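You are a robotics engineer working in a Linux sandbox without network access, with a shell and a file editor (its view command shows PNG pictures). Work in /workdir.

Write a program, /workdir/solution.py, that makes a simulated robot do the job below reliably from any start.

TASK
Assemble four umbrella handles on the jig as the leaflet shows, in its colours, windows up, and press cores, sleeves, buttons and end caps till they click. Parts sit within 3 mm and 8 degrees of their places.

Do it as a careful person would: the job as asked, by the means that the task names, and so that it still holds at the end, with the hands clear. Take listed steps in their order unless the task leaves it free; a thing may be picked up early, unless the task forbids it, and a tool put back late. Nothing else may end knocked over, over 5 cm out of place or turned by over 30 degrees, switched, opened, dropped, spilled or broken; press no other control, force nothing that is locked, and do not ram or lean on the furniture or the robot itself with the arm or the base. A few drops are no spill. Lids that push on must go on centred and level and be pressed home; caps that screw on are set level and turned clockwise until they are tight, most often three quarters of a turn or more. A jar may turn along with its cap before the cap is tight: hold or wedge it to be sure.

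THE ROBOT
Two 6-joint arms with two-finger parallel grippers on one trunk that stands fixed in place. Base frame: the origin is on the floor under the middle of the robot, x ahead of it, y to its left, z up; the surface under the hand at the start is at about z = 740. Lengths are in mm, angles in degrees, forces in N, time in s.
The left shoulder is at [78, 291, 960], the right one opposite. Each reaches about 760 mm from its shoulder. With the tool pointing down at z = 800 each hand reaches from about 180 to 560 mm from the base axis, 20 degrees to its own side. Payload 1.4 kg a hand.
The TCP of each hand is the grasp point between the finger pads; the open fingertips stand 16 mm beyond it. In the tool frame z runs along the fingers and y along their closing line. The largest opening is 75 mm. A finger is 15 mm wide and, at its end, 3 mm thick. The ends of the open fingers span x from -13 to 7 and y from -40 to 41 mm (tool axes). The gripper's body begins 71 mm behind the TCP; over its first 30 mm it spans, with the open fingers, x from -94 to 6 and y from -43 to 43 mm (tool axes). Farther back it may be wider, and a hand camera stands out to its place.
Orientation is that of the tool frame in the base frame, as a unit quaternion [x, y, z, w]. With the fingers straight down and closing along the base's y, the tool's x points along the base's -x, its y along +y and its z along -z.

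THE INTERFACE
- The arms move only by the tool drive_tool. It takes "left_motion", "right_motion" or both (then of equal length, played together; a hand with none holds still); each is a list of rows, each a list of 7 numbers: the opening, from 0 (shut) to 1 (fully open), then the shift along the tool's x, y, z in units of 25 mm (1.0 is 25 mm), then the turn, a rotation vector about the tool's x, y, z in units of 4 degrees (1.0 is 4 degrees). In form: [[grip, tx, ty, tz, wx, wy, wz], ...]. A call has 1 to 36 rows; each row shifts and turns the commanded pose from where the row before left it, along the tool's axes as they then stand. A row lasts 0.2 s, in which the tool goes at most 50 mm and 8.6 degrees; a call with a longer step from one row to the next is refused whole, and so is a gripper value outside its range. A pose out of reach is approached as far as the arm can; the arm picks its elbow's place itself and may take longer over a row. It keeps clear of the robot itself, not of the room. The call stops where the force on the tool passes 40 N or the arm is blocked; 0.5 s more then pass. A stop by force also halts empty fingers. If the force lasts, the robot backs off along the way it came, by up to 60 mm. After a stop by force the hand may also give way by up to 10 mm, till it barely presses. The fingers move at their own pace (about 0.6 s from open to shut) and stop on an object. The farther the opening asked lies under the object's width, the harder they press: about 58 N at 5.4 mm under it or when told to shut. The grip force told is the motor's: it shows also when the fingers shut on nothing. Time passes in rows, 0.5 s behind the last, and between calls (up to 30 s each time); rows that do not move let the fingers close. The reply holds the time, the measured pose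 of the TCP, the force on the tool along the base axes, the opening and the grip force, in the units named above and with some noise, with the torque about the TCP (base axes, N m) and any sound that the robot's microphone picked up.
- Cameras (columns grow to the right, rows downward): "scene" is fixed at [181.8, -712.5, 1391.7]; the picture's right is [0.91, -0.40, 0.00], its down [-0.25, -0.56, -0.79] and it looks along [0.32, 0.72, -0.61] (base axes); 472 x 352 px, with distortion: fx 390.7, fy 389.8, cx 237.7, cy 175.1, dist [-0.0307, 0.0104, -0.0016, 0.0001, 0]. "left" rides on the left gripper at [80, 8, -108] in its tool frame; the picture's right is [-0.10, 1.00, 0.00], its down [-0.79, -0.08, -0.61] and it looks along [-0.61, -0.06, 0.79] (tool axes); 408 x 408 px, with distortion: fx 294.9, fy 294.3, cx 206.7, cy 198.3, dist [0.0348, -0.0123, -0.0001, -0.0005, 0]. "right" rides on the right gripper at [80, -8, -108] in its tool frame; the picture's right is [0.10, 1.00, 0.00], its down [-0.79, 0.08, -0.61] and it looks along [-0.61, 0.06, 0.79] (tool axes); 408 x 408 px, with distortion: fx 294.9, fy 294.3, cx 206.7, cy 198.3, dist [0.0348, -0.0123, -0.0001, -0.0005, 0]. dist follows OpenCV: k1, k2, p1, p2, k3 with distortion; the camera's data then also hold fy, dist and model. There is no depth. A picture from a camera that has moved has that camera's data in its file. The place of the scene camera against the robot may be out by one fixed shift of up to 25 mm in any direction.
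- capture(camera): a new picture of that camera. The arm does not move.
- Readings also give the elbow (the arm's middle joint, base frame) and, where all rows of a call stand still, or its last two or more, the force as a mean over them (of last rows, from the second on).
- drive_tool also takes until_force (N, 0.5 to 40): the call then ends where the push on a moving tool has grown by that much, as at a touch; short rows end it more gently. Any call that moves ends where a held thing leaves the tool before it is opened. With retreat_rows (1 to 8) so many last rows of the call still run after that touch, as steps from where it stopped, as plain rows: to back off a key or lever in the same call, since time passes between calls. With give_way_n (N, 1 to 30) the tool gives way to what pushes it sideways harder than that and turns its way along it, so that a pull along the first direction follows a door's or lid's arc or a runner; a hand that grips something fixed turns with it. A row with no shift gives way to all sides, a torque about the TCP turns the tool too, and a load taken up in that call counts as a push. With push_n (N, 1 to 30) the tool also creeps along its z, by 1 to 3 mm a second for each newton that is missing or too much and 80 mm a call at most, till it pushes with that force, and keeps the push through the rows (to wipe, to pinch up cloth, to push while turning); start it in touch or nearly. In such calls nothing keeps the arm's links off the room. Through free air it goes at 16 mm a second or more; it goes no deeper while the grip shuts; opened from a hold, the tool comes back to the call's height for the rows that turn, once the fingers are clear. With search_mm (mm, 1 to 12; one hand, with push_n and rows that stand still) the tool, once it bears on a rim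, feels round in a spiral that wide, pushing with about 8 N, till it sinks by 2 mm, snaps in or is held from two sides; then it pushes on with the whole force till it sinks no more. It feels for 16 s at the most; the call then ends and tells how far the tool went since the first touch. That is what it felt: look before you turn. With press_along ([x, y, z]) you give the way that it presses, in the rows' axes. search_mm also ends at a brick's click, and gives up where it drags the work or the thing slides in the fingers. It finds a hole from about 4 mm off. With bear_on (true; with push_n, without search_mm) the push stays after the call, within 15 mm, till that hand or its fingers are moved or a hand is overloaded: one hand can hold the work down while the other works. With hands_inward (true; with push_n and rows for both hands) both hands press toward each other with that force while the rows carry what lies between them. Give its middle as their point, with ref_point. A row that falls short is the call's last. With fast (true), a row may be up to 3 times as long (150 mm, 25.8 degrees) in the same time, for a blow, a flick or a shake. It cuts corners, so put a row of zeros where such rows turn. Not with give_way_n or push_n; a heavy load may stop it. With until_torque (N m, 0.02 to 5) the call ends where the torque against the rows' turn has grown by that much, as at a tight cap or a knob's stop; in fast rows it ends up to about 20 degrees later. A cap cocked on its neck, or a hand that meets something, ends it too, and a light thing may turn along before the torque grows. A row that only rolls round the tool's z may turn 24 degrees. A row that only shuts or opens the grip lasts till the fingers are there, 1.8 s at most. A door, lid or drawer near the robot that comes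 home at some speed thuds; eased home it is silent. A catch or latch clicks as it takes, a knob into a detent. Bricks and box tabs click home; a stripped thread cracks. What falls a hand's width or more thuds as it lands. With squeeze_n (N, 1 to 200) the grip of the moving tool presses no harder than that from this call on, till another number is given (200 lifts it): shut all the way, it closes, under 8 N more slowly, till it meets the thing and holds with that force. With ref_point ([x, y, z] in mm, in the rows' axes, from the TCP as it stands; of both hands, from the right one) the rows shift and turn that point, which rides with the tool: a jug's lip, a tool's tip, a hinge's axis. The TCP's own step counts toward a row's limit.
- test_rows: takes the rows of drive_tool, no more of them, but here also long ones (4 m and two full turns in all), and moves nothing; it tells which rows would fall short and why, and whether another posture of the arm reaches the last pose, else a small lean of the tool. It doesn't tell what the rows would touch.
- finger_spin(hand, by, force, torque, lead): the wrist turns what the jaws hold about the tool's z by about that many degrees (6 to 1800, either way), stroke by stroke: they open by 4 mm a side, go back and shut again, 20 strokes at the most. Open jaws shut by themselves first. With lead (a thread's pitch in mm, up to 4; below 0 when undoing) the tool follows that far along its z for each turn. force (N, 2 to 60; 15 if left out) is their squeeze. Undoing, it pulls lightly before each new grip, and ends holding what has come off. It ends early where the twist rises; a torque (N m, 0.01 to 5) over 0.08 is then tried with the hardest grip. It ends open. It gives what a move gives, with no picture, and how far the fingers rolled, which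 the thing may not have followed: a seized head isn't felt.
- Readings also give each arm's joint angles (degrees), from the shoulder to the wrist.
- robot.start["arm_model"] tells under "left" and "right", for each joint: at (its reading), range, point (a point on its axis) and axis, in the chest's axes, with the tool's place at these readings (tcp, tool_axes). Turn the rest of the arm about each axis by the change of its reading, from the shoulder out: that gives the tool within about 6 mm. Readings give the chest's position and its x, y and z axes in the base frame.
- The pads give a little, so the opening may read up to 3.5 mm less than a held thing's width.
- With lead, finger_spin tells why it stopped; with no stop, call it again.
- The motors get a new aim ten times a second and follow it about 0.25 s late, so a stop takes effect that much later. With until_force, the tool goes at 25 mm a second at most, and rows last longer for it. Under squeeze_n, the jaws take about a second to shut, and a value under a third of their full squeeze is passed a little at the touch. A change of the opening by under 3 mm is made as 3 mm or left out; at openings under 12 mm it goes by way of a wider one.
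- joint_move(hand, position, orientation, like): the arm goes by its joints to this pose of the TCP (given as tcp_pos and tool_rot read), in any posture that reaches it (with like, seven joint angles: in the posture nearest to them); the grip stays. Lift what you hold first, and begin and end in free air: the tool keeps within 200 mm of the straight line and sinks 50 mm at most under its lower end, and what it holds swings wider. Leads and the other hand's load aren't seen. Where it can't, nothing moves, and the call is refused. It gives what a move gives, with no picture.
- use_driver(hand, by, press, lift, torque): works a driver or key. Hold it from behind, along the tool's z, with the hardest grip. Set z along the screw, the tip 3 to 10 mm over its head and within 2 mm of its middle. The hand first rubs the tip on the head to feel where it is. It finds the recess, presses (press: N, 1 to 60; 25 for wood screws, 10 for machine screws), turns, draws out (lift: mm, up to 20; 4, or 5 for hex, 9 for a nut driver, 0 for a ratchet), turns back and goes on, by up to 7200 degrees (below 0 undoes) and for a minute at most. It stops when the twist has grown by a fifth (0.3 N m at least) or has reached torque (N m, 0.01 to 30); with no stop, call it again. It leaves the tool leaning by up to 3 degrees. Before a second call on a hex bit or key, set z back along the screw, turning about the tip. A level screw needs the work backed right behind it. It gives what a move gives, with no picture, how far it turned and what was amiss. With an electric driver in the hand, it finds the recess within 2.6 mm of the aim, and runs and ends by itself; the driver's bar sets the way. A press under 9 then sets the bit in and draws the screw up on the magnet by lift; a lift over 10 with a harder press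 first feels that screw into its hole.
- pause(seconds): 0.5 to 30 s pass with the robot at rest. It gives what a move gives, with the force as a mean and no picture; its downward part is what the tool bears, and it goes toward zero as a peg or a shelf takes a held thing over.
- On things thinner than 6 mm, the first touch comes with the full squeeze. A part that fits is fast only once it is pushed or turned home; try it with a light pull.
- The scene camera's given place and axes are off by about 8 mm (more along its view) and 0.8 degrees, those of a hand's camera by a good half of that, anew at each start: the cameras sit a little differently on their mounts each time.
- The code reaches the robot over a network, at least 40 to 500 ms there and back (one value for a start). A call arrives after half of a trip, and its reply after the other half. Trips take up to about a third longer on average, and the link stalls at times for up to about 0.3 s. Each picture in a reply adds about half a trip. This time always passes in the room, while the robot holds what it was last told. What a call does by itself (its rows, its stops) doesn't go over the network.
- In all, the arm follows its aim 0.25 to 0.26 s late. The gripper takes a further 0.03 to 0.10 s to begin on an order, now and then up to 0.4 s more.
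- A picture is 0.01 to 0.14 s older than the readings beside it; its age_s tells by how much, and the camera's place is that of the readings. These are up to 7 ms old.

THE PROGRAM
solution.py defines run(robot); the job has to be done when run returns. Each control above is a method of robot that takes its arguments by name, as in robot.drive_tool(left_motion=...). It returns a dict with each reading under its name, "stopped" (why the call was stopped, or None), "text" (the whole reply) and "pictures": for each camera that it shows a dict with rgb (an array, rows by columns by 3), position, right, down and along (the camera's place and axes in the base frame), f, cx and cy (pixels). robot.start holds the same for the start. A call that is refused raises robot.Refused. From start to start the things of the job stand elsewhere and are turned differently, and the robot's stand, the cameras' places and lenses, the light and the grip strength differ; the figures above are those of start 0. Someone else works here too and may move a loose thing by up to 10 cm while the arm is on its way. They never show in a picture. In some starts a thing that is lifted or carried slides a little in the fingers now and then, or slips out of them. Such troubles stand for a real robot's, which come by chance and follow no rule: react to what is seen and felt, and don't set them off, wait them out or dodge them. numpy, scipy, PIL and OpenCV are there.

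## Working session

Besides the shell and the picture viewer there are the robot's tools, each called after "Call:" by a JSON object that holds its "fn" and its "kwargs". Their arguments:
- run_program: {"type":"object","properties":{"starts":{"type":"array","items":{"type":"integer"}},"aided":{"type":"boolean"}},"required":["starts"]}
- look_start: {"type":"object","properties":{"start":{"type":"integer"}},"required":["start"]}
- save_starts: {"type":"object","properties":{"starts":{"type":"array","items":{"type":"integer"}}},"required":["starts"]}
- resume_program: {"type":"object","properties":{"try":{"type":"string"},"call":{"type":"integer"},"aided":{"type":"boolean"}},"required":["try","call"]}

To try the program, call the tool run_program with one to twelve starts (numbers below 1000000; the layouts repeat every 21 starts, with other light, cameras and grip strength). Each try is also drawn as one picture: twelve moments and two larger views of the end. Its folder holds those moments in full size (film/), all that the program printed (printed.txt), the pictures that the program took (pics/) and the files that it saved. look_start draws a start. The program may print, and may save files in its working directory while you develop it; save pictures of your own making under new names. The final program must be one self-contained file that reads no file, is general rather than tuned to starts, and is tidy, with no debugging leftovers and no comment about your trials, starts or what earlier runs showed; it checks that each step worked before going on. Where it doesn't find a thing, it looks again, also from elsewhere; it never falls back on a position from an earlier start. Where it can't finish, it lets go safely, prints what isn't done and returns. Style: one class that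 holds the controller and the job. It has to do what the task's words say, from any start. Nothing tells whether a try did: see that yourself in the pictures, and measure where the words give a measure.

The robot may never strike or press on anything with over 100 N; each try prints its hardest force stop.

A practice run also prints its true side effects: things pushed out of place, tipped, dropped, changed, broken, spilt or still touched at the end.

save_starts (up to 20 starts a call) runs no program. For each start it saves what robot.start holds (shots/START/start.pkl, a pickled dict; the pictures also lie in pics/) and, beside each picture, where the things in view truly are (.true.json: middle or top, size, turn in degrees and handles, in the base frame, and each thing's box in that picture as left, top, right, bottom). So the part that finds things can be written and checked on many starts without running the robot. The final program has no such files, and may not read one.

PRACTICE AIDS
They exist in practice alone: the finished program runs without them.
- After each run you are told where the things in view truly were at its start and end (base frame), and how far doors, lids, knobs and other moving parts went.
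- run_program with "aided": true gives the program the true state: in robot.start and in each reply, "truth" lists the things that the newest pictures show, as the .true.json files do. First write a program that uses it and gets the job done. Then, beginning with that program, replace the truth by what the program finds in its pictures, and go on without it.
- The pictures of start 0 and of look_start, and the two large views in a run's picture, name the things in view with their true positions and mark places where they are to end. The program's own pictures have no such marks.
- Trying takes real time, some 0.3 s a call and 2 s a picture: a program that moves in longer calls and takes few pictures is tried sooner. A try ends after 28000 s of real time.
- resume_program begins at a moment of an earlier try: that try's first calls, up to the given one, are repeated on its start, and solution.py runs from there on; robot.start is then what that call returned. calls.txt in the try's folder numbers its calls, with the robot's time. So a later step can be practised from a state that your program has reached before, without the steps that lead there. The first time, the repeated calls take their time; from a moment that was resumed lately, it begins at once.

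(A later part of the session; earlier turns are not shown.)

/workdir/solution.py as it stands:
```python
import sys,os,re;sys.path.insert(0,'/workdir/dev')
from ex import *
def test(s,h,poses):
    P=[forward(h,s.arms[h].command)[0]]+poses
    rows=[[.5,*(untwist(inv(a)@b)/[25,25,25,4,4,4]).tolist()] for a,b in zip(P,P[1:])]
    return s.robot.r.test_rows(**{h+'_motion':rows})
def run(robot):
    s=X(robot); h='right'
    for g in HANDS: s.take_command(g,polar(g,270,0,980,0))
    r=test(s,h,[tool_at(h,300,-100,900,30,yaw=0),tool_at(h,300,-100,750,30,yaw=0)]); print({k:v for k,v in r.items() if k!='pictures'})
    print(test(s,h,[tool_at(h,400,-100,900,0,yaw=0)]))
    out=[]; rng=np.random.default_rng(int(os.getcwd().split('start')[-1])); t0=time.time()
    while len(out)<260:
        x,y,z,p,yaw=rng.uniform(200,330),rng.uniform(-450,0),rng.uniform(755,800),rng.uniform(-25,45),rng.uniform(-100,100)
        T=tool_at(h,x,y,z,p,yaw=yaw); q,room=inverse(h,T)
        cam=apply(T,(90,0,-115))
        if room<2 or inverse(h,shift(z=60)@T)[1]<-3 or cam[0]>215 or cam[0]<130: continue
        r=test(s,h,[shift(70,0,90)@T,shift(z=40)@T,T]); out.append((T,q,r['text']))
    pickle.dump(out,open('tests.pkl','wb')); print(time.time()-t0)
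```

```bash
cd /workdir && cat runs/016_start0/solution.py | sed -n '/^def one/,$p' ; cat dev/ex.py; cat dev/mock.py; cat dev/replay.py; cat dev/dv.py
```

```text
def one(s,name,slot):
    kind=s.kinds[name]; T=np.array([s.seat(kind,slot,kind.short)]); t0=time.time()
    P=[(s.plan(th,T,final=True),th) for th in s.things if th.kind is kind and th.slot is None]; P=[p for p in P if p[0]]
    if not P: print('NO PLAN',name,slot); return False
    plan,th=min(P,key=lambda p:p[0].cost+(norm(p[1].pose[:2,3]-s.jig[:2,3])>110)); h=plan.hand; a=s.arms[h]
    print('==',name,slot,h,'cost %.1f'%plan.cost,untwist(plan.grasp@DOWN),th.pose[:3,3],'cpu %.1f'%(time.time()-t0),'call',s.robot.n)
    o='left' if h=='right' else 'right'
    if s.tool(o)[2,3]<920: s.park(o)
    s.pick(th,plan)
    s.travel(h,shift(z=12)@s.seat(kind,slot,kind.clear)@inv(a.grip)); s.sight(h)
    if kind.way[0]: s.move(h,[s.seat(kind,slot,kind.clear)@inv(a.grip)],.3)
    s.line_up(h,slot); p=s.seat(kind,slot)[:3,3]; tr=lambda:s.near_truth(name,p)
    print('  lined',s.remaining(h,slot),tr()); s.save('%s%d'%(name,slot))
    for back in sorted({kind.entry-4,(kind.entry+kind.short)/2,kind.short},reverse=True)+[kind.short-1]:
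        st=s.slide(h,slot,back); s.look(h); s.keep('in_'+name); print('  slid %.1f'%back,st,s.remaining(h,slot),tr())
    if kind.way[0]:
        ok=s.press(h,s.jig[:3,0]); s.look(h); print('  pressed',s.remaining(h,slot),tr())
    s.let_go(h); s.look(h); s.keep('open_'+name); print('  open',tr())
    s.move(h,[shift(z=30)@s.tool(h)],.3); v=s.look(h); s.keep('after_'+name); print('  after',tr())
    if name=='button':
        s.set_fingers(h,0); R=frame(s.tool(h)[:3,:3]); at=lambda z:pinch(R,s.seat(kind,slot,z+4.2)[:3,3])
        s.move(h,[at(5)],.25); s.settle(h,at(4),(1,1,1.5,3,3,3)); s.move(h,[at(-1)],.1); print('  tip',s.tool(h)[:3,3]-at(0)[:3,3])
        s.press(h,-s.jig[:3,2]);  print('  tip',s.tool(h)[:3,3]-at(0)[:3,3]); a.opening=50; s.move(h,[shift(z=35)@s.tool(h)],.3); s.look(h); s.keep('after_button'); print('  after',tr())
    s.note_mounted(th,slot); return True
def run(robot):
    s=X(robot); s.setup(); s.true_things(int(os.getcwd().split('start')[-1]) if 'start' in os.getcwd() else 0); s.save('setup')
    for slot in (3,):
        for name in s.kinds:
            if not one(s,name,slot): break
    s.save('end')
import sys;sys.path.insert(0,'/workdir/dev')
from dv import *
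S={'left':1,'right':-1}
def polar(h,r,az,z,p,roll=0): return tool_at(h,60+r*np.cos(np.radians(az)),S[h]*(300+r*np.sin(np.radians(az))),z,p,roll*S[h])
def quiet(): sys.stdout=open('out.txt','w',buffering=1)
class Proxy:
    """counts calls, keeps truth"""
    def __init__(s,r): s.r=r; s.n=0; s.start=r.start; s.Refused=r.Refused; s.truth=r.start.get('truth') or []; s.all=list(s.truth)
    def __getattr__(s,k):
        f=getattr(s.r,k)
        def g(**a):
            s.n+=1; r=f(**a)
            if k=='capture' and r.get('truth'):
                s.truth=r['truth']
                for t in s.truth: s.all=[o for o in s.all if not(o['name']==t['name'] and norm(np.subtract(t['centre'],o['centre']))<10)]+[t]
            if k!='capture':
                tx=r['text']
                ex=[l for l in tx.split('\n') if l and not l.startswith(('time_s','left_','right_','chest','truth','right joints allow','left joints allow','stops so far','head pan'))]
                ks=[k for k in r if not k.startswith(('time_s','left','right','chest','truth','stop','text','pictures','head'))]
                if ex or ks: print('   [%d] REPLY'%s.n,ex,ks)
            return r
        return g
class X(Assembler):
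    def __init__(s,robot):
        quiet(); Assembler.__init__(s,Proxy(robot)); s.last=None; s.npic=0; s.log=[]
    def read(s,r):
        Assembler.read(s,r)
        if hasattr(s,'log'): s.log.append(dict(n=s.robot.n,t=r['time_s'],**{h:(a.command.copy(),a.joints.copy(),a.step_lag.copy(),r[h+'_force']) for h,a in s.arms.items()}))
        return r
    def snap(s,h,name,view=None):
        v=view or s.look(h); a=s.arms[h]
        pickle.dump(dict(pic=v.lens,h=h,gap=a.gap,c=a.command,q=a.joints,truth=s.robot.truth,pose=v.pose,camera=a.camera,jig=s.jig,grip=a.grip,table=a.table,n=s.robot.n),open('cap_%03d_%s.pkl'%(s.npic,name),'wb')); s.npic+=1
        return v
    def save(s,name):
        d={k:v for k,v in s.__dict__.items() if k not in('robot','reply','last','log','view')}; d['_all']=s.robot.all; d['_n']=s.robot.n
        pickle.dump(d,open('state_%s.pkl'%name,'wb')); pickle.dump(s.log,open('log.pkl','wb')); print('STATE',name,'call',s.robot.n,'t',s.reply['time_s'])
    @classmethod
    def restore(cls,robot,f):
        quiet(); s=cls.__new__(cls); s.last=None; d=load(f); s.robot=Proxy(robot); s.robot.all=d.pop('_all'); s.robot.n=d.pop('_n'); s.__dict__.update(d); s.log=[]; s.reply={'time_s':0}
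        K=part_kinds()
        for k in K: s.kinds[k].__dict__.update(K[k].__dict__)
        return s
    def setup(s):
        for h in HANDS: s.take_command(h,polar(h,270,0,980,0))
        V={h:[] for h in HANDS}
        for k,(r,az,z,p) in enumerate([(230,-28,930,-12),(230,15,930,-12),(370,20,940,0),(470,0,950,18),(370,-22,940,0)]):
            s.drive({h:[(inverse(h,polar(h,r,az,z,p))[0],1)] for h in HANDS},1)
            for h in HANDS: V[h].append(s.look(h))
        s.drive({h:[(inverse(h,polar(h,260,25,950,0))[0],1)] for h in HANDS},1)
        for h in HANDS:
            s.calibrate_camera(h,V[h]); s.balance_colours(h,V[h]); ok=False
            for x,y,z,p,yaw in [(400,-10,900,-10,None),(470,-40,850,20,None),(450,50,860,25,0),(380,20,840,25,0),(500,20,900,20,None)]:
                if h=='left': y=140-y
                if s.angles(h,tool_at(h,x,y,z,p,yaw=yaw))[1]<0: continue
                s.travel(h,tool_at(h,x,y,z,p,yaw=yaw)); v=s.look(h)
                r=s.sight_jig(v) if ok else s.find_jig(v); ok|=r; print(h,'jig',r,'%.2f'%(s.last.quality if s.last else 0),untwist(s.jig))
            s.park(h)
    def settle(s,h,*a,**k):
        n=s.robot.n; r=Assembler.settle(s,h,*a,**k); print('   settle %.2f in %d'%(r,s.robot.n-n)); return r
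    def press(s,h,*a,**k):
        n=s.robot.n; r=Assembler.press(s,h,*a,**k); print('   press',r,'in',s.robot.n-n-1); return r
    def park(s,h): s.travel(h,polar(h,260,25,950,0))
    def true_things(s,n):
        import json
        T=[]
        for t in sum([json.load(open(f))['things'] for f in glob.glob(f'/workdir/shots/{n%21}/pics/*.true.json')],[])+s.robot.all:
            if 'holder' not in t['name'] and not any(t['name']==o['name'] and norm(np.subtract(t['centre'],o['centre']))<5 for o in T): T.append(t)
        caps=np.array(sorted([t['centre'] for t in T if t['name']=='end cap'],key=lambda c:c[1])); J=s.jig[:3,3]; off=np.array([J[0]-round((J[0]-20)/50)*50-20,J[1]-round((J[1]-20)/50)*50-20,0])
        for t in T:
            k=t['name'].split()[-1]; yaw=t['yaw']+(180 if k in('core','sleeve') else 0)
            if k=='cap':
                if len(caps)<2: continue
                d=caps[-1]-caps[0]; yaw=np.degrees(np.arctan2(-d[0],d[1]))
            P=shift(*t['centre']+off)@turn('z',yaw)@shift(-5*(k=='core'))
            if k in('catch','button') and t['tilt'] not in(0,180): continue
            s.things.append(Record(kind=s.kinds[k],colour=t['name'].split()[0],pose=P,doubt=spread([5,5,2],[1,1,3]),slot=None))
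    def look(s,h):
        s.view=Assembler.look(s,h); return s.view
    def keep(s,name,**k):
        v=s.view; a=s.arms[v.hand]; s.npic+=1
        pickle.dump(dict(pic=v.lens,h=v.hand,gap=a.gap,truth=s.robot.truth,pose=v.pose,camera=a.camera,jig=s.jig,grip=a.grip,table=a.table,n=s.robot.n,**k),open('cap_%03d_%s.pkl'%(s.npic,name),'wb'))
    def locate(s,th,v):
        P=th.pose; q=Assembler.locate(s,th,v); print('   locate %s Q %.2f'%(th.kind.name,q),untwist(inv(P)@th.pose)); s.keep('loc_'+th.kind.name,thing=th.pose); return q
    def check_grip(s,v,d):
        a=s.arms[v.hand]; P=a.grip; q=Assembler.check_grip(s,v,d); print('   grip gap %.1f Q %.2f'%(a.gap,q),untwist(inv(P)@a.grip)); s.keep('grip_'+a.held.kind.name); return q
    def sight_jig(s,v,b=None):
        P=inv(v.pose)@s.jig; s.last=None; r=Assembler.sight_jig(s,v,b); print('   jig',r,'Q %.2f'%(s.last.quality if s.last else 0),untwist(inv(P)@inv(v.pose)@s.jig)); return r
    def near_truth(s,name,p):
        T=[t for t in s.robot.truth if t['name'].endswith(name) and norm(t['centre']-p)<45]
        return [(t['centre'],t['yaw'],t['tilt']) for t in T]
    def rel(s,h,T=None): return untwist(inv(s.jig if T is None else T)@s.tool(h)@s.arms[h].grip)
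    def tr(s,name):
        p=s.jig[:3,3]; return [(t['centre'],t['yaw'],t['tilt']) for t in s.robot.truth if t['name'].endswith(name) and abs(t['centre'][0]-p[0]+50)<90 and abs(t['centre'][1]-p[1])<170]
import sys,os;sys.path.insert(0,'/workdir/dev')
from dv import *
import json,runpy
class Mock:
    class Refused(Exception): pass
    def __init__(s,n=0):
        s.start=load(f'/workdir/shots/{n}/start.pkl'); s.t=0
        s.start['truth']=sum([json.load(open(f))['things'] for f in glob.glob(f'/workdir/shots/{n}/pics/*.true.json')],[])
        s.l={h:np.delete(s.start[h+'_joint angles'],2) for h in HANDS}; s.c={h:s.l[h].copy() for h in HANDS}; s.g={h:75. for h in HANDS}
        s.m={h:inv(forward(h,s.l[h])[0])@campose(s.start['pictures'][h]) for h in HANDS}
    def q(s,h): return (s.l[h]+FLEX*s.c[h])/(1+FLEX)
    def rep(s):
        s.t+=.6; r=dict(stopped=None,text='',time_s=s.t)
        for h in HANDS:
            r.update({h+'_joint angles':np.insert(s.q(h),2,0).round(1).tolist(),h+'_tcp_pos':forward(h,s.q(h))[0][:3,3].round(1).tolist(),h+'_finger_gap':s.g[h],h+'_force':[0,0,0],h+'_grasp_force':0})
        return r
    def aim(s,h,T):
        q,m=inverse(h,T)
        if m<-9: print('MOCK out of reach',h,q)
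        s.c[h]=q; F=FRICTION*(1+FLEX); s.l[h]=np.clip(s.l[h],q-F[0],q-F[1])
    def drive_tool(s,**k):
        for h in HANDS:
            R=k.get(h+'_motion')
            if R is None: continue
            assert 1<=len(R)<=36; json.dumps(k)
            for r in R:
                assert norm(r[1:4])<=2 and norm(r[4:])<=2.15 and 0<=r[0]<=1,r
                s.aim(h,forward(h,s.c[h])[0]@twist(np.array(r[1:])*[25,25,25,4,4,4])); s.g[h]=r[0]*75 or 30; s.t+=.2
        return s.rep()
    def joint_move(s,hand,position,orientation): s.aim(hand,frame(Rotation.from_quat(orientation).as_matrix(),position)); return s.rep()
    def pause(s,seconds): return s.rep()
    def capture(s,camera):
        p=dict(s.start['pictures'][camera])
        if camera!='scene':
            T=forward(camera,s.q(camera))[0]@s.m[camera]; p.update(position=T[:3,3],right=T[:3,0],down=T[:3,1],along=T[:3,2])
        return dict(stopped=None,text='',pictures={camera:p},truth=s.start['truth'])
if __name__=='__main__':
    os.makedirs('/workdir/tmp/mock',exist_ok=True); os.chdir('/workdir/tmp/mock'); m=Mock(int(sys.argv[1]) if len(sys.argv)>1 else 0)
    runpy.run_path('/workdir/solution.py')['run'](m); print('mock time',m.t)
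import sys;sys.path.insert(0,'/workdir/dev')
from dv import *
JP={2:(520,120),4:(520,20),9:(470,70),12:(520,20),15:(520,120),17:(520,20),19:(520,120),7:(470,70),0:(520,70)}
def alltruth(D):
    T=[]
    for d in D:
        for t in d['truth'] or []:
            if not any(t['name']==o['name'] and norm(np.subtract(t['centre'],o['centre']))<4 for o in T): T.append(t)
    return T
class Fake:
    def __init__(s,start): s.start=start
    def capture(s,camera): return dict(pictures={camera:s.d['pic']})
def replay(s,run='011',cls=Assembler):
    D=[dict(load(f),f=f) for f in sorted(glob.glob(f'/workdir/runs/{run}_start{s}/cap*'))]
    A=cls(Fake(load(f'/workdir/runs/{run}_start{s}/start.pkl')))
    for d in D:
        A.robot.d=d; a=A.arms[d['h']]; a.command=d['c']; a.gap=d['gap']; d['v']=A.look(d['h'])
    for h in HANDS: A.calibrate_camera(h,[d['v'] for d in D if d['h']==h][:6])
    return A,D
if __name__=='__main__':
  out={}
  for s in (2,4,7,9,12,15,17,19):
    A,D=replay(s); Q=[]
    for h in HANDS:
        Dh=[d for d in D if d['h']==h]; v=Dh[5]['v'] if h=='left' else [d for d in Dh if 'jig' in d['f']][1]['v']
        A.note_joints(h,v.joints); A.place_view(v); G,H=A.expect_jig(v)
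        st=[inv(v.pose)@shift(*JP[s],PEG_HEIGHT)@twist([dx,dy,dz,0,0,a]) for dx in(-15,15) for dy in(-15,15) for dz in(-8,8) for a in(-4,0,4)]
        r=max((fit(v,A.jig_shape,G,H@A.doubt@H.T*2,reach=25,widths=(5,4,3,2,1.4,1),start=T) for T in st),key=lambda r:r.quality*r.support**.3); A.learn(v,r); Q.append(r.quality)
        for d in Dh:
            A.note_joints(h,d['v'].joints); A.place_view(d['v']); A.last=None; ok=A.sight_jig(d['v'])
            if A.last: Q.append(A.last.quality)
        A.note_joints(h,v.joints+50)
    print(s,untwist(A.jig),' '.join('%.2f'%q for q in Q))
    for d in D: A.place_view(d['v'])
    out[s]=(A.errors,A.doubt,{h:A.arms[h].camera for h in HANDS})
  pickle.dump(out,open('/workdir/dev/est011.pkl','wb'))
import os; os.environ["OPENBLAS_NUM_THREADS"]="1"
import sys,pickle,glob,inspect,time
from prog import *
cv2.setNumThreads(1)
np.set_printoptions(precision=2,suppress=True,linewidth=200)
def load(f): return pickle.load(open(f,'rb'))
def campose(p): return frame(Rotation.from_matrix(np.c_[p['right'],p['down'],p['along']]).as_matrix(),p['position'])
NOM={'right':twist([80.37,-8.28,-107.76,-30.58,-27.75,81.13]),'left':twist([78.79,7.66,-107.94,-28.45,-31.37,91.8])}
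def draw(v,items,s=2,gamma=True,crop=None,size=None):
    im=v.lens['rgb'][:,:,::-1]
    if gamma: im=(255*(im/255.)**.6).astype(np.uint8)
    im=cv2.resize(np.ascontiguousarray(im),None,fx=s,fy=s,interpolation=cv2.INTER_CUBIC)
    for it in items:
        T,m=it[:2]; col=it[2] if len(it)>2 else (0,255,0)
        e=visible(v,T,m,it[3] if len(it)>3 else None)[0]
        for u in project(v.lens,apply(T,e[:,:3])): cv2.circle(im,tuple(np.round(((u+.5)*s-.5)*16).astype(int)),11,col,-1,cv2.LINE_AA,4)
    if size:
        c=project(v.lens,items[0][0][:3,3]) if crop is None else np.array(crop)
        im=cv2.getRectSubPix(im,(size,size),tuple(map(float,c*s)))
    return np.ascontiguousarray(im[::-1,::-1])
def grid(ims,cols):
    H=max(i.shape[0] for i in ims);W=max(i.shape[1] for i in ims);o=np.zeros((H*((len(ims)+cols-1)//cols),W*cols,3),np.uint8)
    for k,i in enumerate(ims): o[k//cols*H:k//cols*H+i.shape[0],k%cols*W:k%cols*W+i.shape[1]]=i
    return o
def label(im,t): cv2.putText(im,t,(3,13),0,.45,(0,0,0),3); cv2.putText(im,t,(3,13),0,.45,(0,255,255),1); return im
def shapefit(items,build,fixed=(),widths=(2,1.5,1,1,1),sd=1.,par=None):
    """items: dict(v,T,T0,cov,[blk]); optimises poses T and the keyword parameters of build"""
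    p0={k:v.default for k,v in inspect.signature(build).parameters.items()}; p0.update(par or {}); par=dict(p0); names=[k for k in par if k not in fixed]; N=len(names)
    for w in widths:
        m=build(**par); ms=[build(**{**par,k:par[k]+1e-3}) for k in names]
        H=np.eye(N)/sd**2; g=np.array([p0[k]-par[k] for k in names])/sd**2; back=[]; allr=[]
        for d in items:
            v,T=d['v'],d['T']; e,ix=visible(v,T,m,d.get('blk'))
            if len(e)<8: continue
            u,n,Jp=outline(v,T,e); r,q=match(v,u,n,w); Js=[]
            for m2 in ms:
                if len(m2.edges)!=len(m.edges): Js.append(0*r); continue
                de=(m2.edges-m.edges)[ix]/1e-3; dirn=(e[:,:3]-m.edges[ix,:3])/np.where(e[:,6:7]==0,1,e[:,6:7])
                Js.append((Jp[:,:3]*(de[:,:3]+dirn*de[:,6:7])).sum(1))
            Js=np.stack(Js,1); ww=e[:,7]*q/(1+(2*r/w)**2)/(.7*w)**2; I=inv(d['cov'])
            A=Jp.T@(Jp*ww[:,None])+I; B=Jp.T@(Js*ww[:,None]); b=Jp.T@(ww*r)+I@untwist(inv(T)@d['T0'])
            H+=Js.T@(Js*ww[:,None])-B.T@inv(A)@B; g+=Js.T@(ww*r)-B.T@inv(A)@b; back.append((d,A,B,b)); allr.append(np.c_[ix,r,q])
            d['Q']=e[:,7]@(q*np.exp(-.5*(r/.8)**2))/e[:,7].sum()
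        s=np.linalg.solve(H,g)
        for k,x in zip(names,s): par[k]+=x
        for d,A,B,b in back: d['T']=d['T']@twist(np.linalg.solve(A,b-B@s))
    print(', '.join('%s=%.2f'%(k,par[k]) for k in par)); print('  sd',np.sqrt(np.diag(inv(H)))); print('  Q',np.percentile([d.get('Q',0) for d in items],[0,10,50,90]))
    return par,np.vstack(allr)
```

```bash
cd /workdir && cat tmp/v1.py; echo ------; cat tmp/f6.py; echo -----; cat tmp/m3.py; echo ----; ls runs | tail -40; ls shots
```

```text
import sys;sys.path.insert(0,'/workdir/dev')
from dv import *
def view(f):
    d=load(f); v=prepare(d['pic'],d['table']); v.pose=d['pose']; v.blockers=finger_shape(d['gap']).planes@d['camera']; return d,v
if __name__=='__main__':
    out,s,cols,size=sys.argv[1],float(sys.argv[2]),int(sys.argv[3]),int(sys.argv[4]); ims=[]
    for pat in sys.argv[5:]:
        for f in sorted(glob.glob(pat)):
            d,v=view(f); c=project(v.lens,apply(inv(d['camera']),(0,0,12)))
            ims.append(label(draw(v,[],s,crop=c,size=size),f.split('/')[1][4:]+' '+f.split('/')[-1][4:-4]))
    cv2.imwrite(out,grid(ims,cols))
------
import sys;sys.path.insert(0,'/workdir/dev')
from dv import *
O=load('/workdir/tmp/small.pkl'); K=part_kinds()
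def colour_mask(v,colour):
    if colour=='beige':
        y=v.tone[...,2]; bg=cv2.medianBlur(np.clip(y*400+20,20,50).astype(np.uint8),61).astype(np.float32)/400-.05
        t=v.tone.copy(); t[...,2]-=bg; t[...,1]-=.5*bg
        return painted(t,colour)
    return painted(v.tone,colour)
def recognise(v,kind,mask,pixel,floor,w):
    ys,xs=np.nonzero(mask); size=int(2.2*max(np.ptp(xs),np.ptp(ys)))+10; win=np.array([int(pixel[0]-size/2),int(pixel[1]-size/2),size])
    m=np.zeros((size,size),bool); m[ys-win[1],xs-win[0]]=True; C=inv(v.pose); H=[]
    def iou(T): 
        s=silhouette(v,T,kind.shape,win); return (s&m).sum()/(s|m).sum(),s
    for ri,rest in enumerate(kind.rests):
        p=on_level(v,pixel,floor+rest[2,3])[0]
        for yaw in range(0,180 if (ri==0 or len(kind.symmetries)>2) else 360,15):
            T=C@shift(p[0],p[1],floor)@turn('z',yaw)@rest; s=iou(T)[1]
            if not s.any(): continue
            yy,xx=np.nonzero(s); d=(pixel-win[:2]-[xx.mean(),yy.mean()])*T[2,3]/v.lens['f']; T=shift(*d)@T
            H.append((iou(T)[0],ri,T))
    H.sort(key=lambda h:-h[0]); R=[]; vs=sharpen(v,*w)
    for i0,ri,T in H[:5]:
        A=adjoint(inv(frame((v.pose@T)[:3,:3]))); cov=A@spread([6,6,2.5],[1.5,1.5,10])@A.T
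        r=fit(vs,kind.shape,T,cov,widths=(2.5,2,1.4,1,1)); r.iou=iou(r.pose)[0]; r.rest=ri; r.T0=T; r.cov=cov; r.v=vs; r.score=r.iou+.4*r.quality; R.append(r)
    return max(R,key=lambda r:r.score)
items={'catch':[],'button':[]}; ims=[]
for o in O:
    t=o['t']; k=t['name'].split()[-1]; col=t['name'].split()[0]; v=prepare(o['pic'],o['table']); v.pose=o['pose']; v.blockers=o['blockers']
    B=[b for b in blobs(v,colour_mask(v,col),746) if norm(b.pixel-o['u'])<30 and 60<b.area<900]
    if not B: print('none',o['s'],t['name'],t['centre'],o['z']); continue
    b=min(B,key=lambda b:norm(b.pixel-o['u'])); t0=time.time()
    r=recognise(v,K[k],b.mask,b.pixel,t['foot_top_z'][0],(.35,3.5) if col in('beige','white') else (.7,1)); T=v.pose@r.pose
    ye=(np.degrees(np.arctan2(T[1,0],T[0,0]))-t['yaw']+90)%180-90; tilt=np.degrees(np.arccos(abs(T[2,2])))
    bad=abs(tilt-min(t['tilt'],180-t['tilt']))>10 or (t['tilt']==0 and abs(ye)>5) or r.iou<.7
    if bad: print(o['s'],t['name'],t['centre'],t['tilt'],'z%.0f area %.0f iou %.2f Q %.2f rest %d yaw err %.1f'%(o['z'],b.area,r.iou,r.quality,r.rest,ye),T[:3,3]-t['centre'],'%.2fs'%(time.time()-t0))
    else: items[k].append(dict(v=r.v,T=r.pose,T0=r.T0,cov=r.cov,iou=r.iou,Q=r.quality,ye=ye if t['tilt']==0 else 0,dz=T[2,3]-t['centre'][2],o=o))
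for k,I in items.items(): print(k,len(I),*['%s %.2f+-%.2f'%(n,np.mean([d[n] for d in I]),np.std([d[n] for d in I])) for n in('iou','Q','ye','dz')])
if 'fit' in sys.argv:
    I=[d for d in items['catch'] if d['o']['z']<215]; par,_=shapefit(I,catch_shape,fixed=('half','low'),widths=(1.5,1.2,1,1,1))
    cv2.imwrite('/workdir/tmp/a.png',grid([draw(d['v'],[(d['T'],catch_shape(**par))],s=d['T'][2,3]/45,size=200,gamma=False) for d in I[::2][:24]],8))
    I=[d for d in items['button'] if d['o']['z']<215]; par,_=shapefit(I,button_shape,fixed=('hy',),widths=(1.5,1.2,1,1,1))
-----
from v1 import *
from replay import *
E=load('dev/est011.pkl'); ims=[]
X,Y=np.meshgrid(np.arange(780,170,-2.),np.arange(680,-620,-2.),indexing='ij'); G=np.stack([X,Y,0*X+745],-1)
for s in (4,17):
    A,D=replay(s); A.errors,A.doubt,cams=E[s]; V=[d['v'] for d in D if 'survey' in d['f']]
    for h in HANDS: A.balance_colours(h,[v for v in V if v.hand==h])
    out=np.zeros(X.shape+(3,)); best=np.zeros(X.shape)
    for v in V:
        P=apply(inv(v.pose),G); u=project(v.lens,P); hand=cover(v,[apply(inv(A.arms[v.hand].camera),q) for q in finger_shape(v.gap).solids],3)
        ok=(P[...,2]>50)&(u>0).all(-1)&(u<407).all(-1)&(sample(hand.astype(np.uint8),u,0)==0)&(norm(P[...,:2],axis=-1)<1.1*P[...,2])
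        w=ok*(v.pose[2,3]-745)/norm(P,axis=-1)**2; m=w>best; best[m]=w[m]; out[m]=sample(v.rgb,u)[m]
    ims.append(np.clip(out[...,::-1]*1.15,0,255).astype(np.uint8))
cv2.imwrite('tmp/a.png',cv2.resize(grid(ims,1),None,fx=1.9,fy=1.9))
----
002_start1
003_start0
004_start0
005_start0
006_start0
007_start0
008_start0
008_start21
008_start42
010_start0
011_start12
011_start15
011_start17
011_start19
011_start2
011_start4
011_start7
011_start9
012_start0
012_start12
012_start4
013_start0
013_start4
014_start0
015_start0
015_start12
015_start4
016_start0
016_start12
016_start3
016_start6
017_start6
018_start6
019_start3
019_start6
0
1
10
1003
11
110
12
123456
13
132
14
15
16
17
18
19
2
2004
21
22
23
24
25
3
30005
4
400006
42
43
44
5
5151
6
66
7
777
8
88
9
90909
```

View /workdir/start0/pics/000_scene.png

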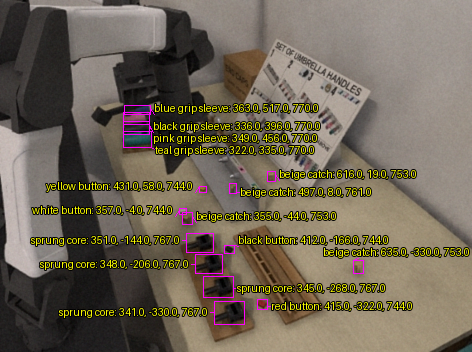

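```bash
cd /workdir && cat runs/011_start2/solution.py 2>/dev/null | tail -40; ls runs/011_start2 runs/016_start0 | head -120; cat shots/0/pics/*scene*.true.json | head -c 1500
```

```text
        r=s.robot.capture(camera=h); a=s.arms[h]
        for t in r.get('truth') or []:
            s.truth[t['name']+str([round(v/12) for v in t['centre']])]=t
        pickle.dump(dict(pic=r['pictures'][h],h=h,gap=a.gap,c=a.command,q=a.joints,truth=r.get('truth'),li=len(s.log)),open('cap_%03d_%s.pkl'%(s.n,name),'wb')); s.n+=1
    def go(s,P,**k):
        C={}
        for h,Ts in P.items():
            q,m=inverse(h,np.array(Ts))
            if m.min()<0: print('unreach',h,Ts[-1][:3,3],q[m.argmin()]); return False
            C[h]=q
        st=s.drive(C,rest=1,**k)
        if st: print('STOP',st)
        return True
def run(robot):
    s=D(robot); S={'left':1,'right':-1}
    pickle.dump(robot.start,open('start.pkl','wb'))
    def polar(h,r,az,z,p,roll=0): return tool_at(h,60+r*np.cos(np.radians(az)),S[h]*(300+r*np.sin(np.radians(az))),z,p,roll*S[h])
    for h in HANDS: s.take_command(h,polar(h,270,0,980,0))
    for r,az,z,p in [(230,-28,930,-12),(230,15,930,-12),(230,50,930,-12),(370,38,940,0),(370,8,940,0),(370,-22,940,0),(470,-18,950,18),(470,4,950,18),(470,26,950,18),(300,10,960,0)]:
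        s.go({h:[polar(h,r,az,z,p)] for h in HANDS})
        for h in HANDS: s.cap(h,'survey')
    for h in HANDS:
        for x,y,z,p,yaw in [(400,-10,900,-10,None),(470,-40,850,20,None),(450,50,860,25,0),(380,20,830,25,0),(500,20,900,20,None),(440,-20,820,35,0),(490,-70,830,15,0)]:
            if h=='left': y=140-y
            if s.go({h:[tool_at(h,x,y,z,p,yaw=yaw)]}): s.cap(h,'jig')
        s.go({h:[polar(h,330,0,930,0)]}); s.go({h:[polar(h,260,35,950,0)]})
    L=[]
    for t in s.truth.values():
        if t['name'].split()[-1] in('catch','button') and not any(norm(np.subtract(t['centre'],o['centre']))<8 for o in L): L.append(t)
    for h in HANDS:
        for t in sorted(L,key=lambda t:t['centre'][1]):
            x,y,z=t['centre']
            if (y>0)!=(h=='left'): continue
            r=np.hypot(x-60,y-300*S[h]); p=np.clip((r-440)/4.5,0,42)
            A=tool_at(h,x,y,z,p); hi=shift(z=100)@A@shift(z=-40)
            if s.go({h:[hi,A@shift(x=15,z=-100)]}): s.cap(h,'far')
            if s.go({h:[shift(z=15)@A@shift(z=-62)]}): s.cap(h,'near')
            s.go({h:[hi]})
        s.go({h:[polar(h,260,35,950,0)]})
    pickle.dump(s.log,open('log.pkl','wb')); print(s.reply['time_s'])
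runs/011_start2:
calls.txt
cap_000_survey.pkl
cap_001_survey.pkl
cap_002_survey.pkl
cap_003_survey.pkl
cap_004_survey.pkl
cap_005_survey.pkl
cap_006_survey.pkl
cap_007_survey.pkl
cap_008_survey.pkl
cap_009_survey.pkl
cap_010_survey.pkl
cap_011_survey.pkl
cap_012_survey.pkl
cap_013_survey.pkl
cap_014_survey.pkl
cap_015_survey.pkl
cap_016_survey.pkl
cap_017_survey.pkl
cap_018_survey.pkl
cap_019_survey.pkl
cap_020_jig.pkl
cap_021_jig.pkl
cap_022_jig.pkl
cap_023_jig.pkl
cap_024_jig.pkl
cap_025_jig.pkl
cap_026_jig.pkl
cap_027_jig.pkl
cap_028_jig.pkl
cap_029_jig.pkl
cap_030_jig.pkl
cap_031_jig.pkl
cap_032_far.pkl
cap_033_near.pkl
cap_034_far.pkl
cap_035_near.pkl
cap_036_far.pkl
cap_037_near.pkl
cap_038_far.pkl
cap_039_near.pkl
cap_040_far.pkl
cap_041_near.pkl
cap_042_far.pkl
cap_043_near.pkl
cap_044_far.pkl
cap_045_near.pkl
cap_046_far.pkl
cap_047_near.pkl
film
film.png
log.pkl
pics
printed.txt
solution.py
start.pkl

runs/016_start0:
calls.txt
cap_001_loc_core.pkl
cap_002_loc_core.pkl
cap_003_loc_core.pkl
cap_004_grip_core.pkl
cap_005_grip_core.pkl
cap_006_grip_core.pkl
cap_007_grip_core.pkl
cap_008_grip_core.pkl
cap_009_grip_core.pkl
cap_010_in_core.pkl
cap_011_in_core.pkl
cap_012_in_core.pkl
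cap_013_in_core.pkl
cap_014_open_core.pkl
cap_015_after_core.pkl
cap_016_loc_catch.pkl
cap_017_loc_catch.pkl
cap_018_loc_catch.pkl
cap_019_grip_catch.pkl
cap_020_grip_catch.pkl
cap_021_grip_catch.pkl
cap_022_grip_catch.pkl
cap_023_grip_catch.pkl
cap_024_grip_catch.pkl
cap_025_in_catch.pkl
cap_026_in_catch.pkl
cap_027_in_catch.pkl
cap_028_in_catch.pkl
cap_029_open_catch.pkl
cap_030_after_catch.pkl
cap_031_loc_sleeve.pkl
cap_032_loc_sleeve.pkl
cap_033_loc_sleeve.pkl
cap_034_grip_sleeve.pkl
cap_035_grip_sleeve.pkl
cap_036_grip_sleeve.pkl
cap_037_grip_sleeve.pkl
cap_038_grip_sleeve.pkl
cap_039_grip_sleeve.pkl
cap_040_in_sleeve.pkl
cap_041_in_sleeve.pkl
cap_042_in_sleeve.pkl
cap_043_in_sleeve.pkl
cap_044_open_sleeve.pkl
cap_045_after_sleeve.pkl
cap_046_loc_button.pkl
cap_047_loc_button.pkl
cap_048_loc_button.pkl
cap_049_grip_button.pkl
cap_050_grip_button.pkl
cap_051_grip_button.pkl
cap_052_grip_button.pkl
cap_053_grip_button.pkl
cap_054_grip_button.pkl
cap_055_in_button.pkl
cap_056_in_button.pkl
cap_057_in_button.pkl
cap_058_in_button.pkl
cap_059_open_button.pkl
cap_060_after_button.pkl
{"time_s": 0.0, "things": [{"name": "beige catch", "centre": [616.0, 19.0, 753.0], "size": [17.0, 23.0, 26.0], "yaw": 52.0, "tilt": 0, "foot_top_z": [740.0, 766.0], "box": [267, 171, 275, 181]}, {"name": "beige catch", "centre": [355.0, -44.0, 753.0], "size": [17.0, 23.0, 26.0], "yaw": -135.0, "tilt": 0, "foot_top_z": [740.0, 766.0], "box": [182, 212, 192, 224]}, {"name": "beige catch", "centre": [635.0, -330.0, 753.0], "size": [17.0, 23.0, 26.0], "yaw": -26.0, "tilt": 0, "foot_top_z": [740.0, 766.0], "box": [353, 260, 363, 273]}, {"name": "beige catch", "centre": [497.0, 8.0, 761.0], "size": [17.0, 23.0, 26.0], "yaw": 150.0, "tilt": 0, "foot_top_z": [748.0, 774.0], "box": [229, 183, 236, 193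]}, {"name": "sprung core", "centre": [351.0, -144.0, 767.0], "size": [34.0, 34.0, 54.0], "yaw": 177.0, "tilt": 90, "foot_top_z": [750.0, 784.0], "box": [186, 233, 213, 252]}, {"name": "sprung core", "centre": [348.0, -206.0, 767.0], "size": [34.0, 34.0, 54.0], "yaw": 177.0, "tilt": 90, "foot_top_z": [750.0, 784.0], "box": [195, 254, 222, 273]}, {"name": "sprung core", "centre": [345.0, -268.0, 767.0], "size": [34.0, 34.0, 54.0], "yaw": 177.0, "tilt": 90, "foot_top_z": [750.0, 784.0], "box": [203, 276, 233, 297]}, {"name": "sprung core", "centre": [341.0, -330.0, 767.0], "size": [34.0, 34.0, 54.0], "yaw": 177.0, "tilt": 90, "foot_top_z": [750.0, 784.0], "box": [214, 301, 244, 324]}, {"name": "black grip sleeve", "centre": [336.0, 396.0, 770.0], "size": [40.0, 39.0, 84.0], "yaw": 167.0, "t
```

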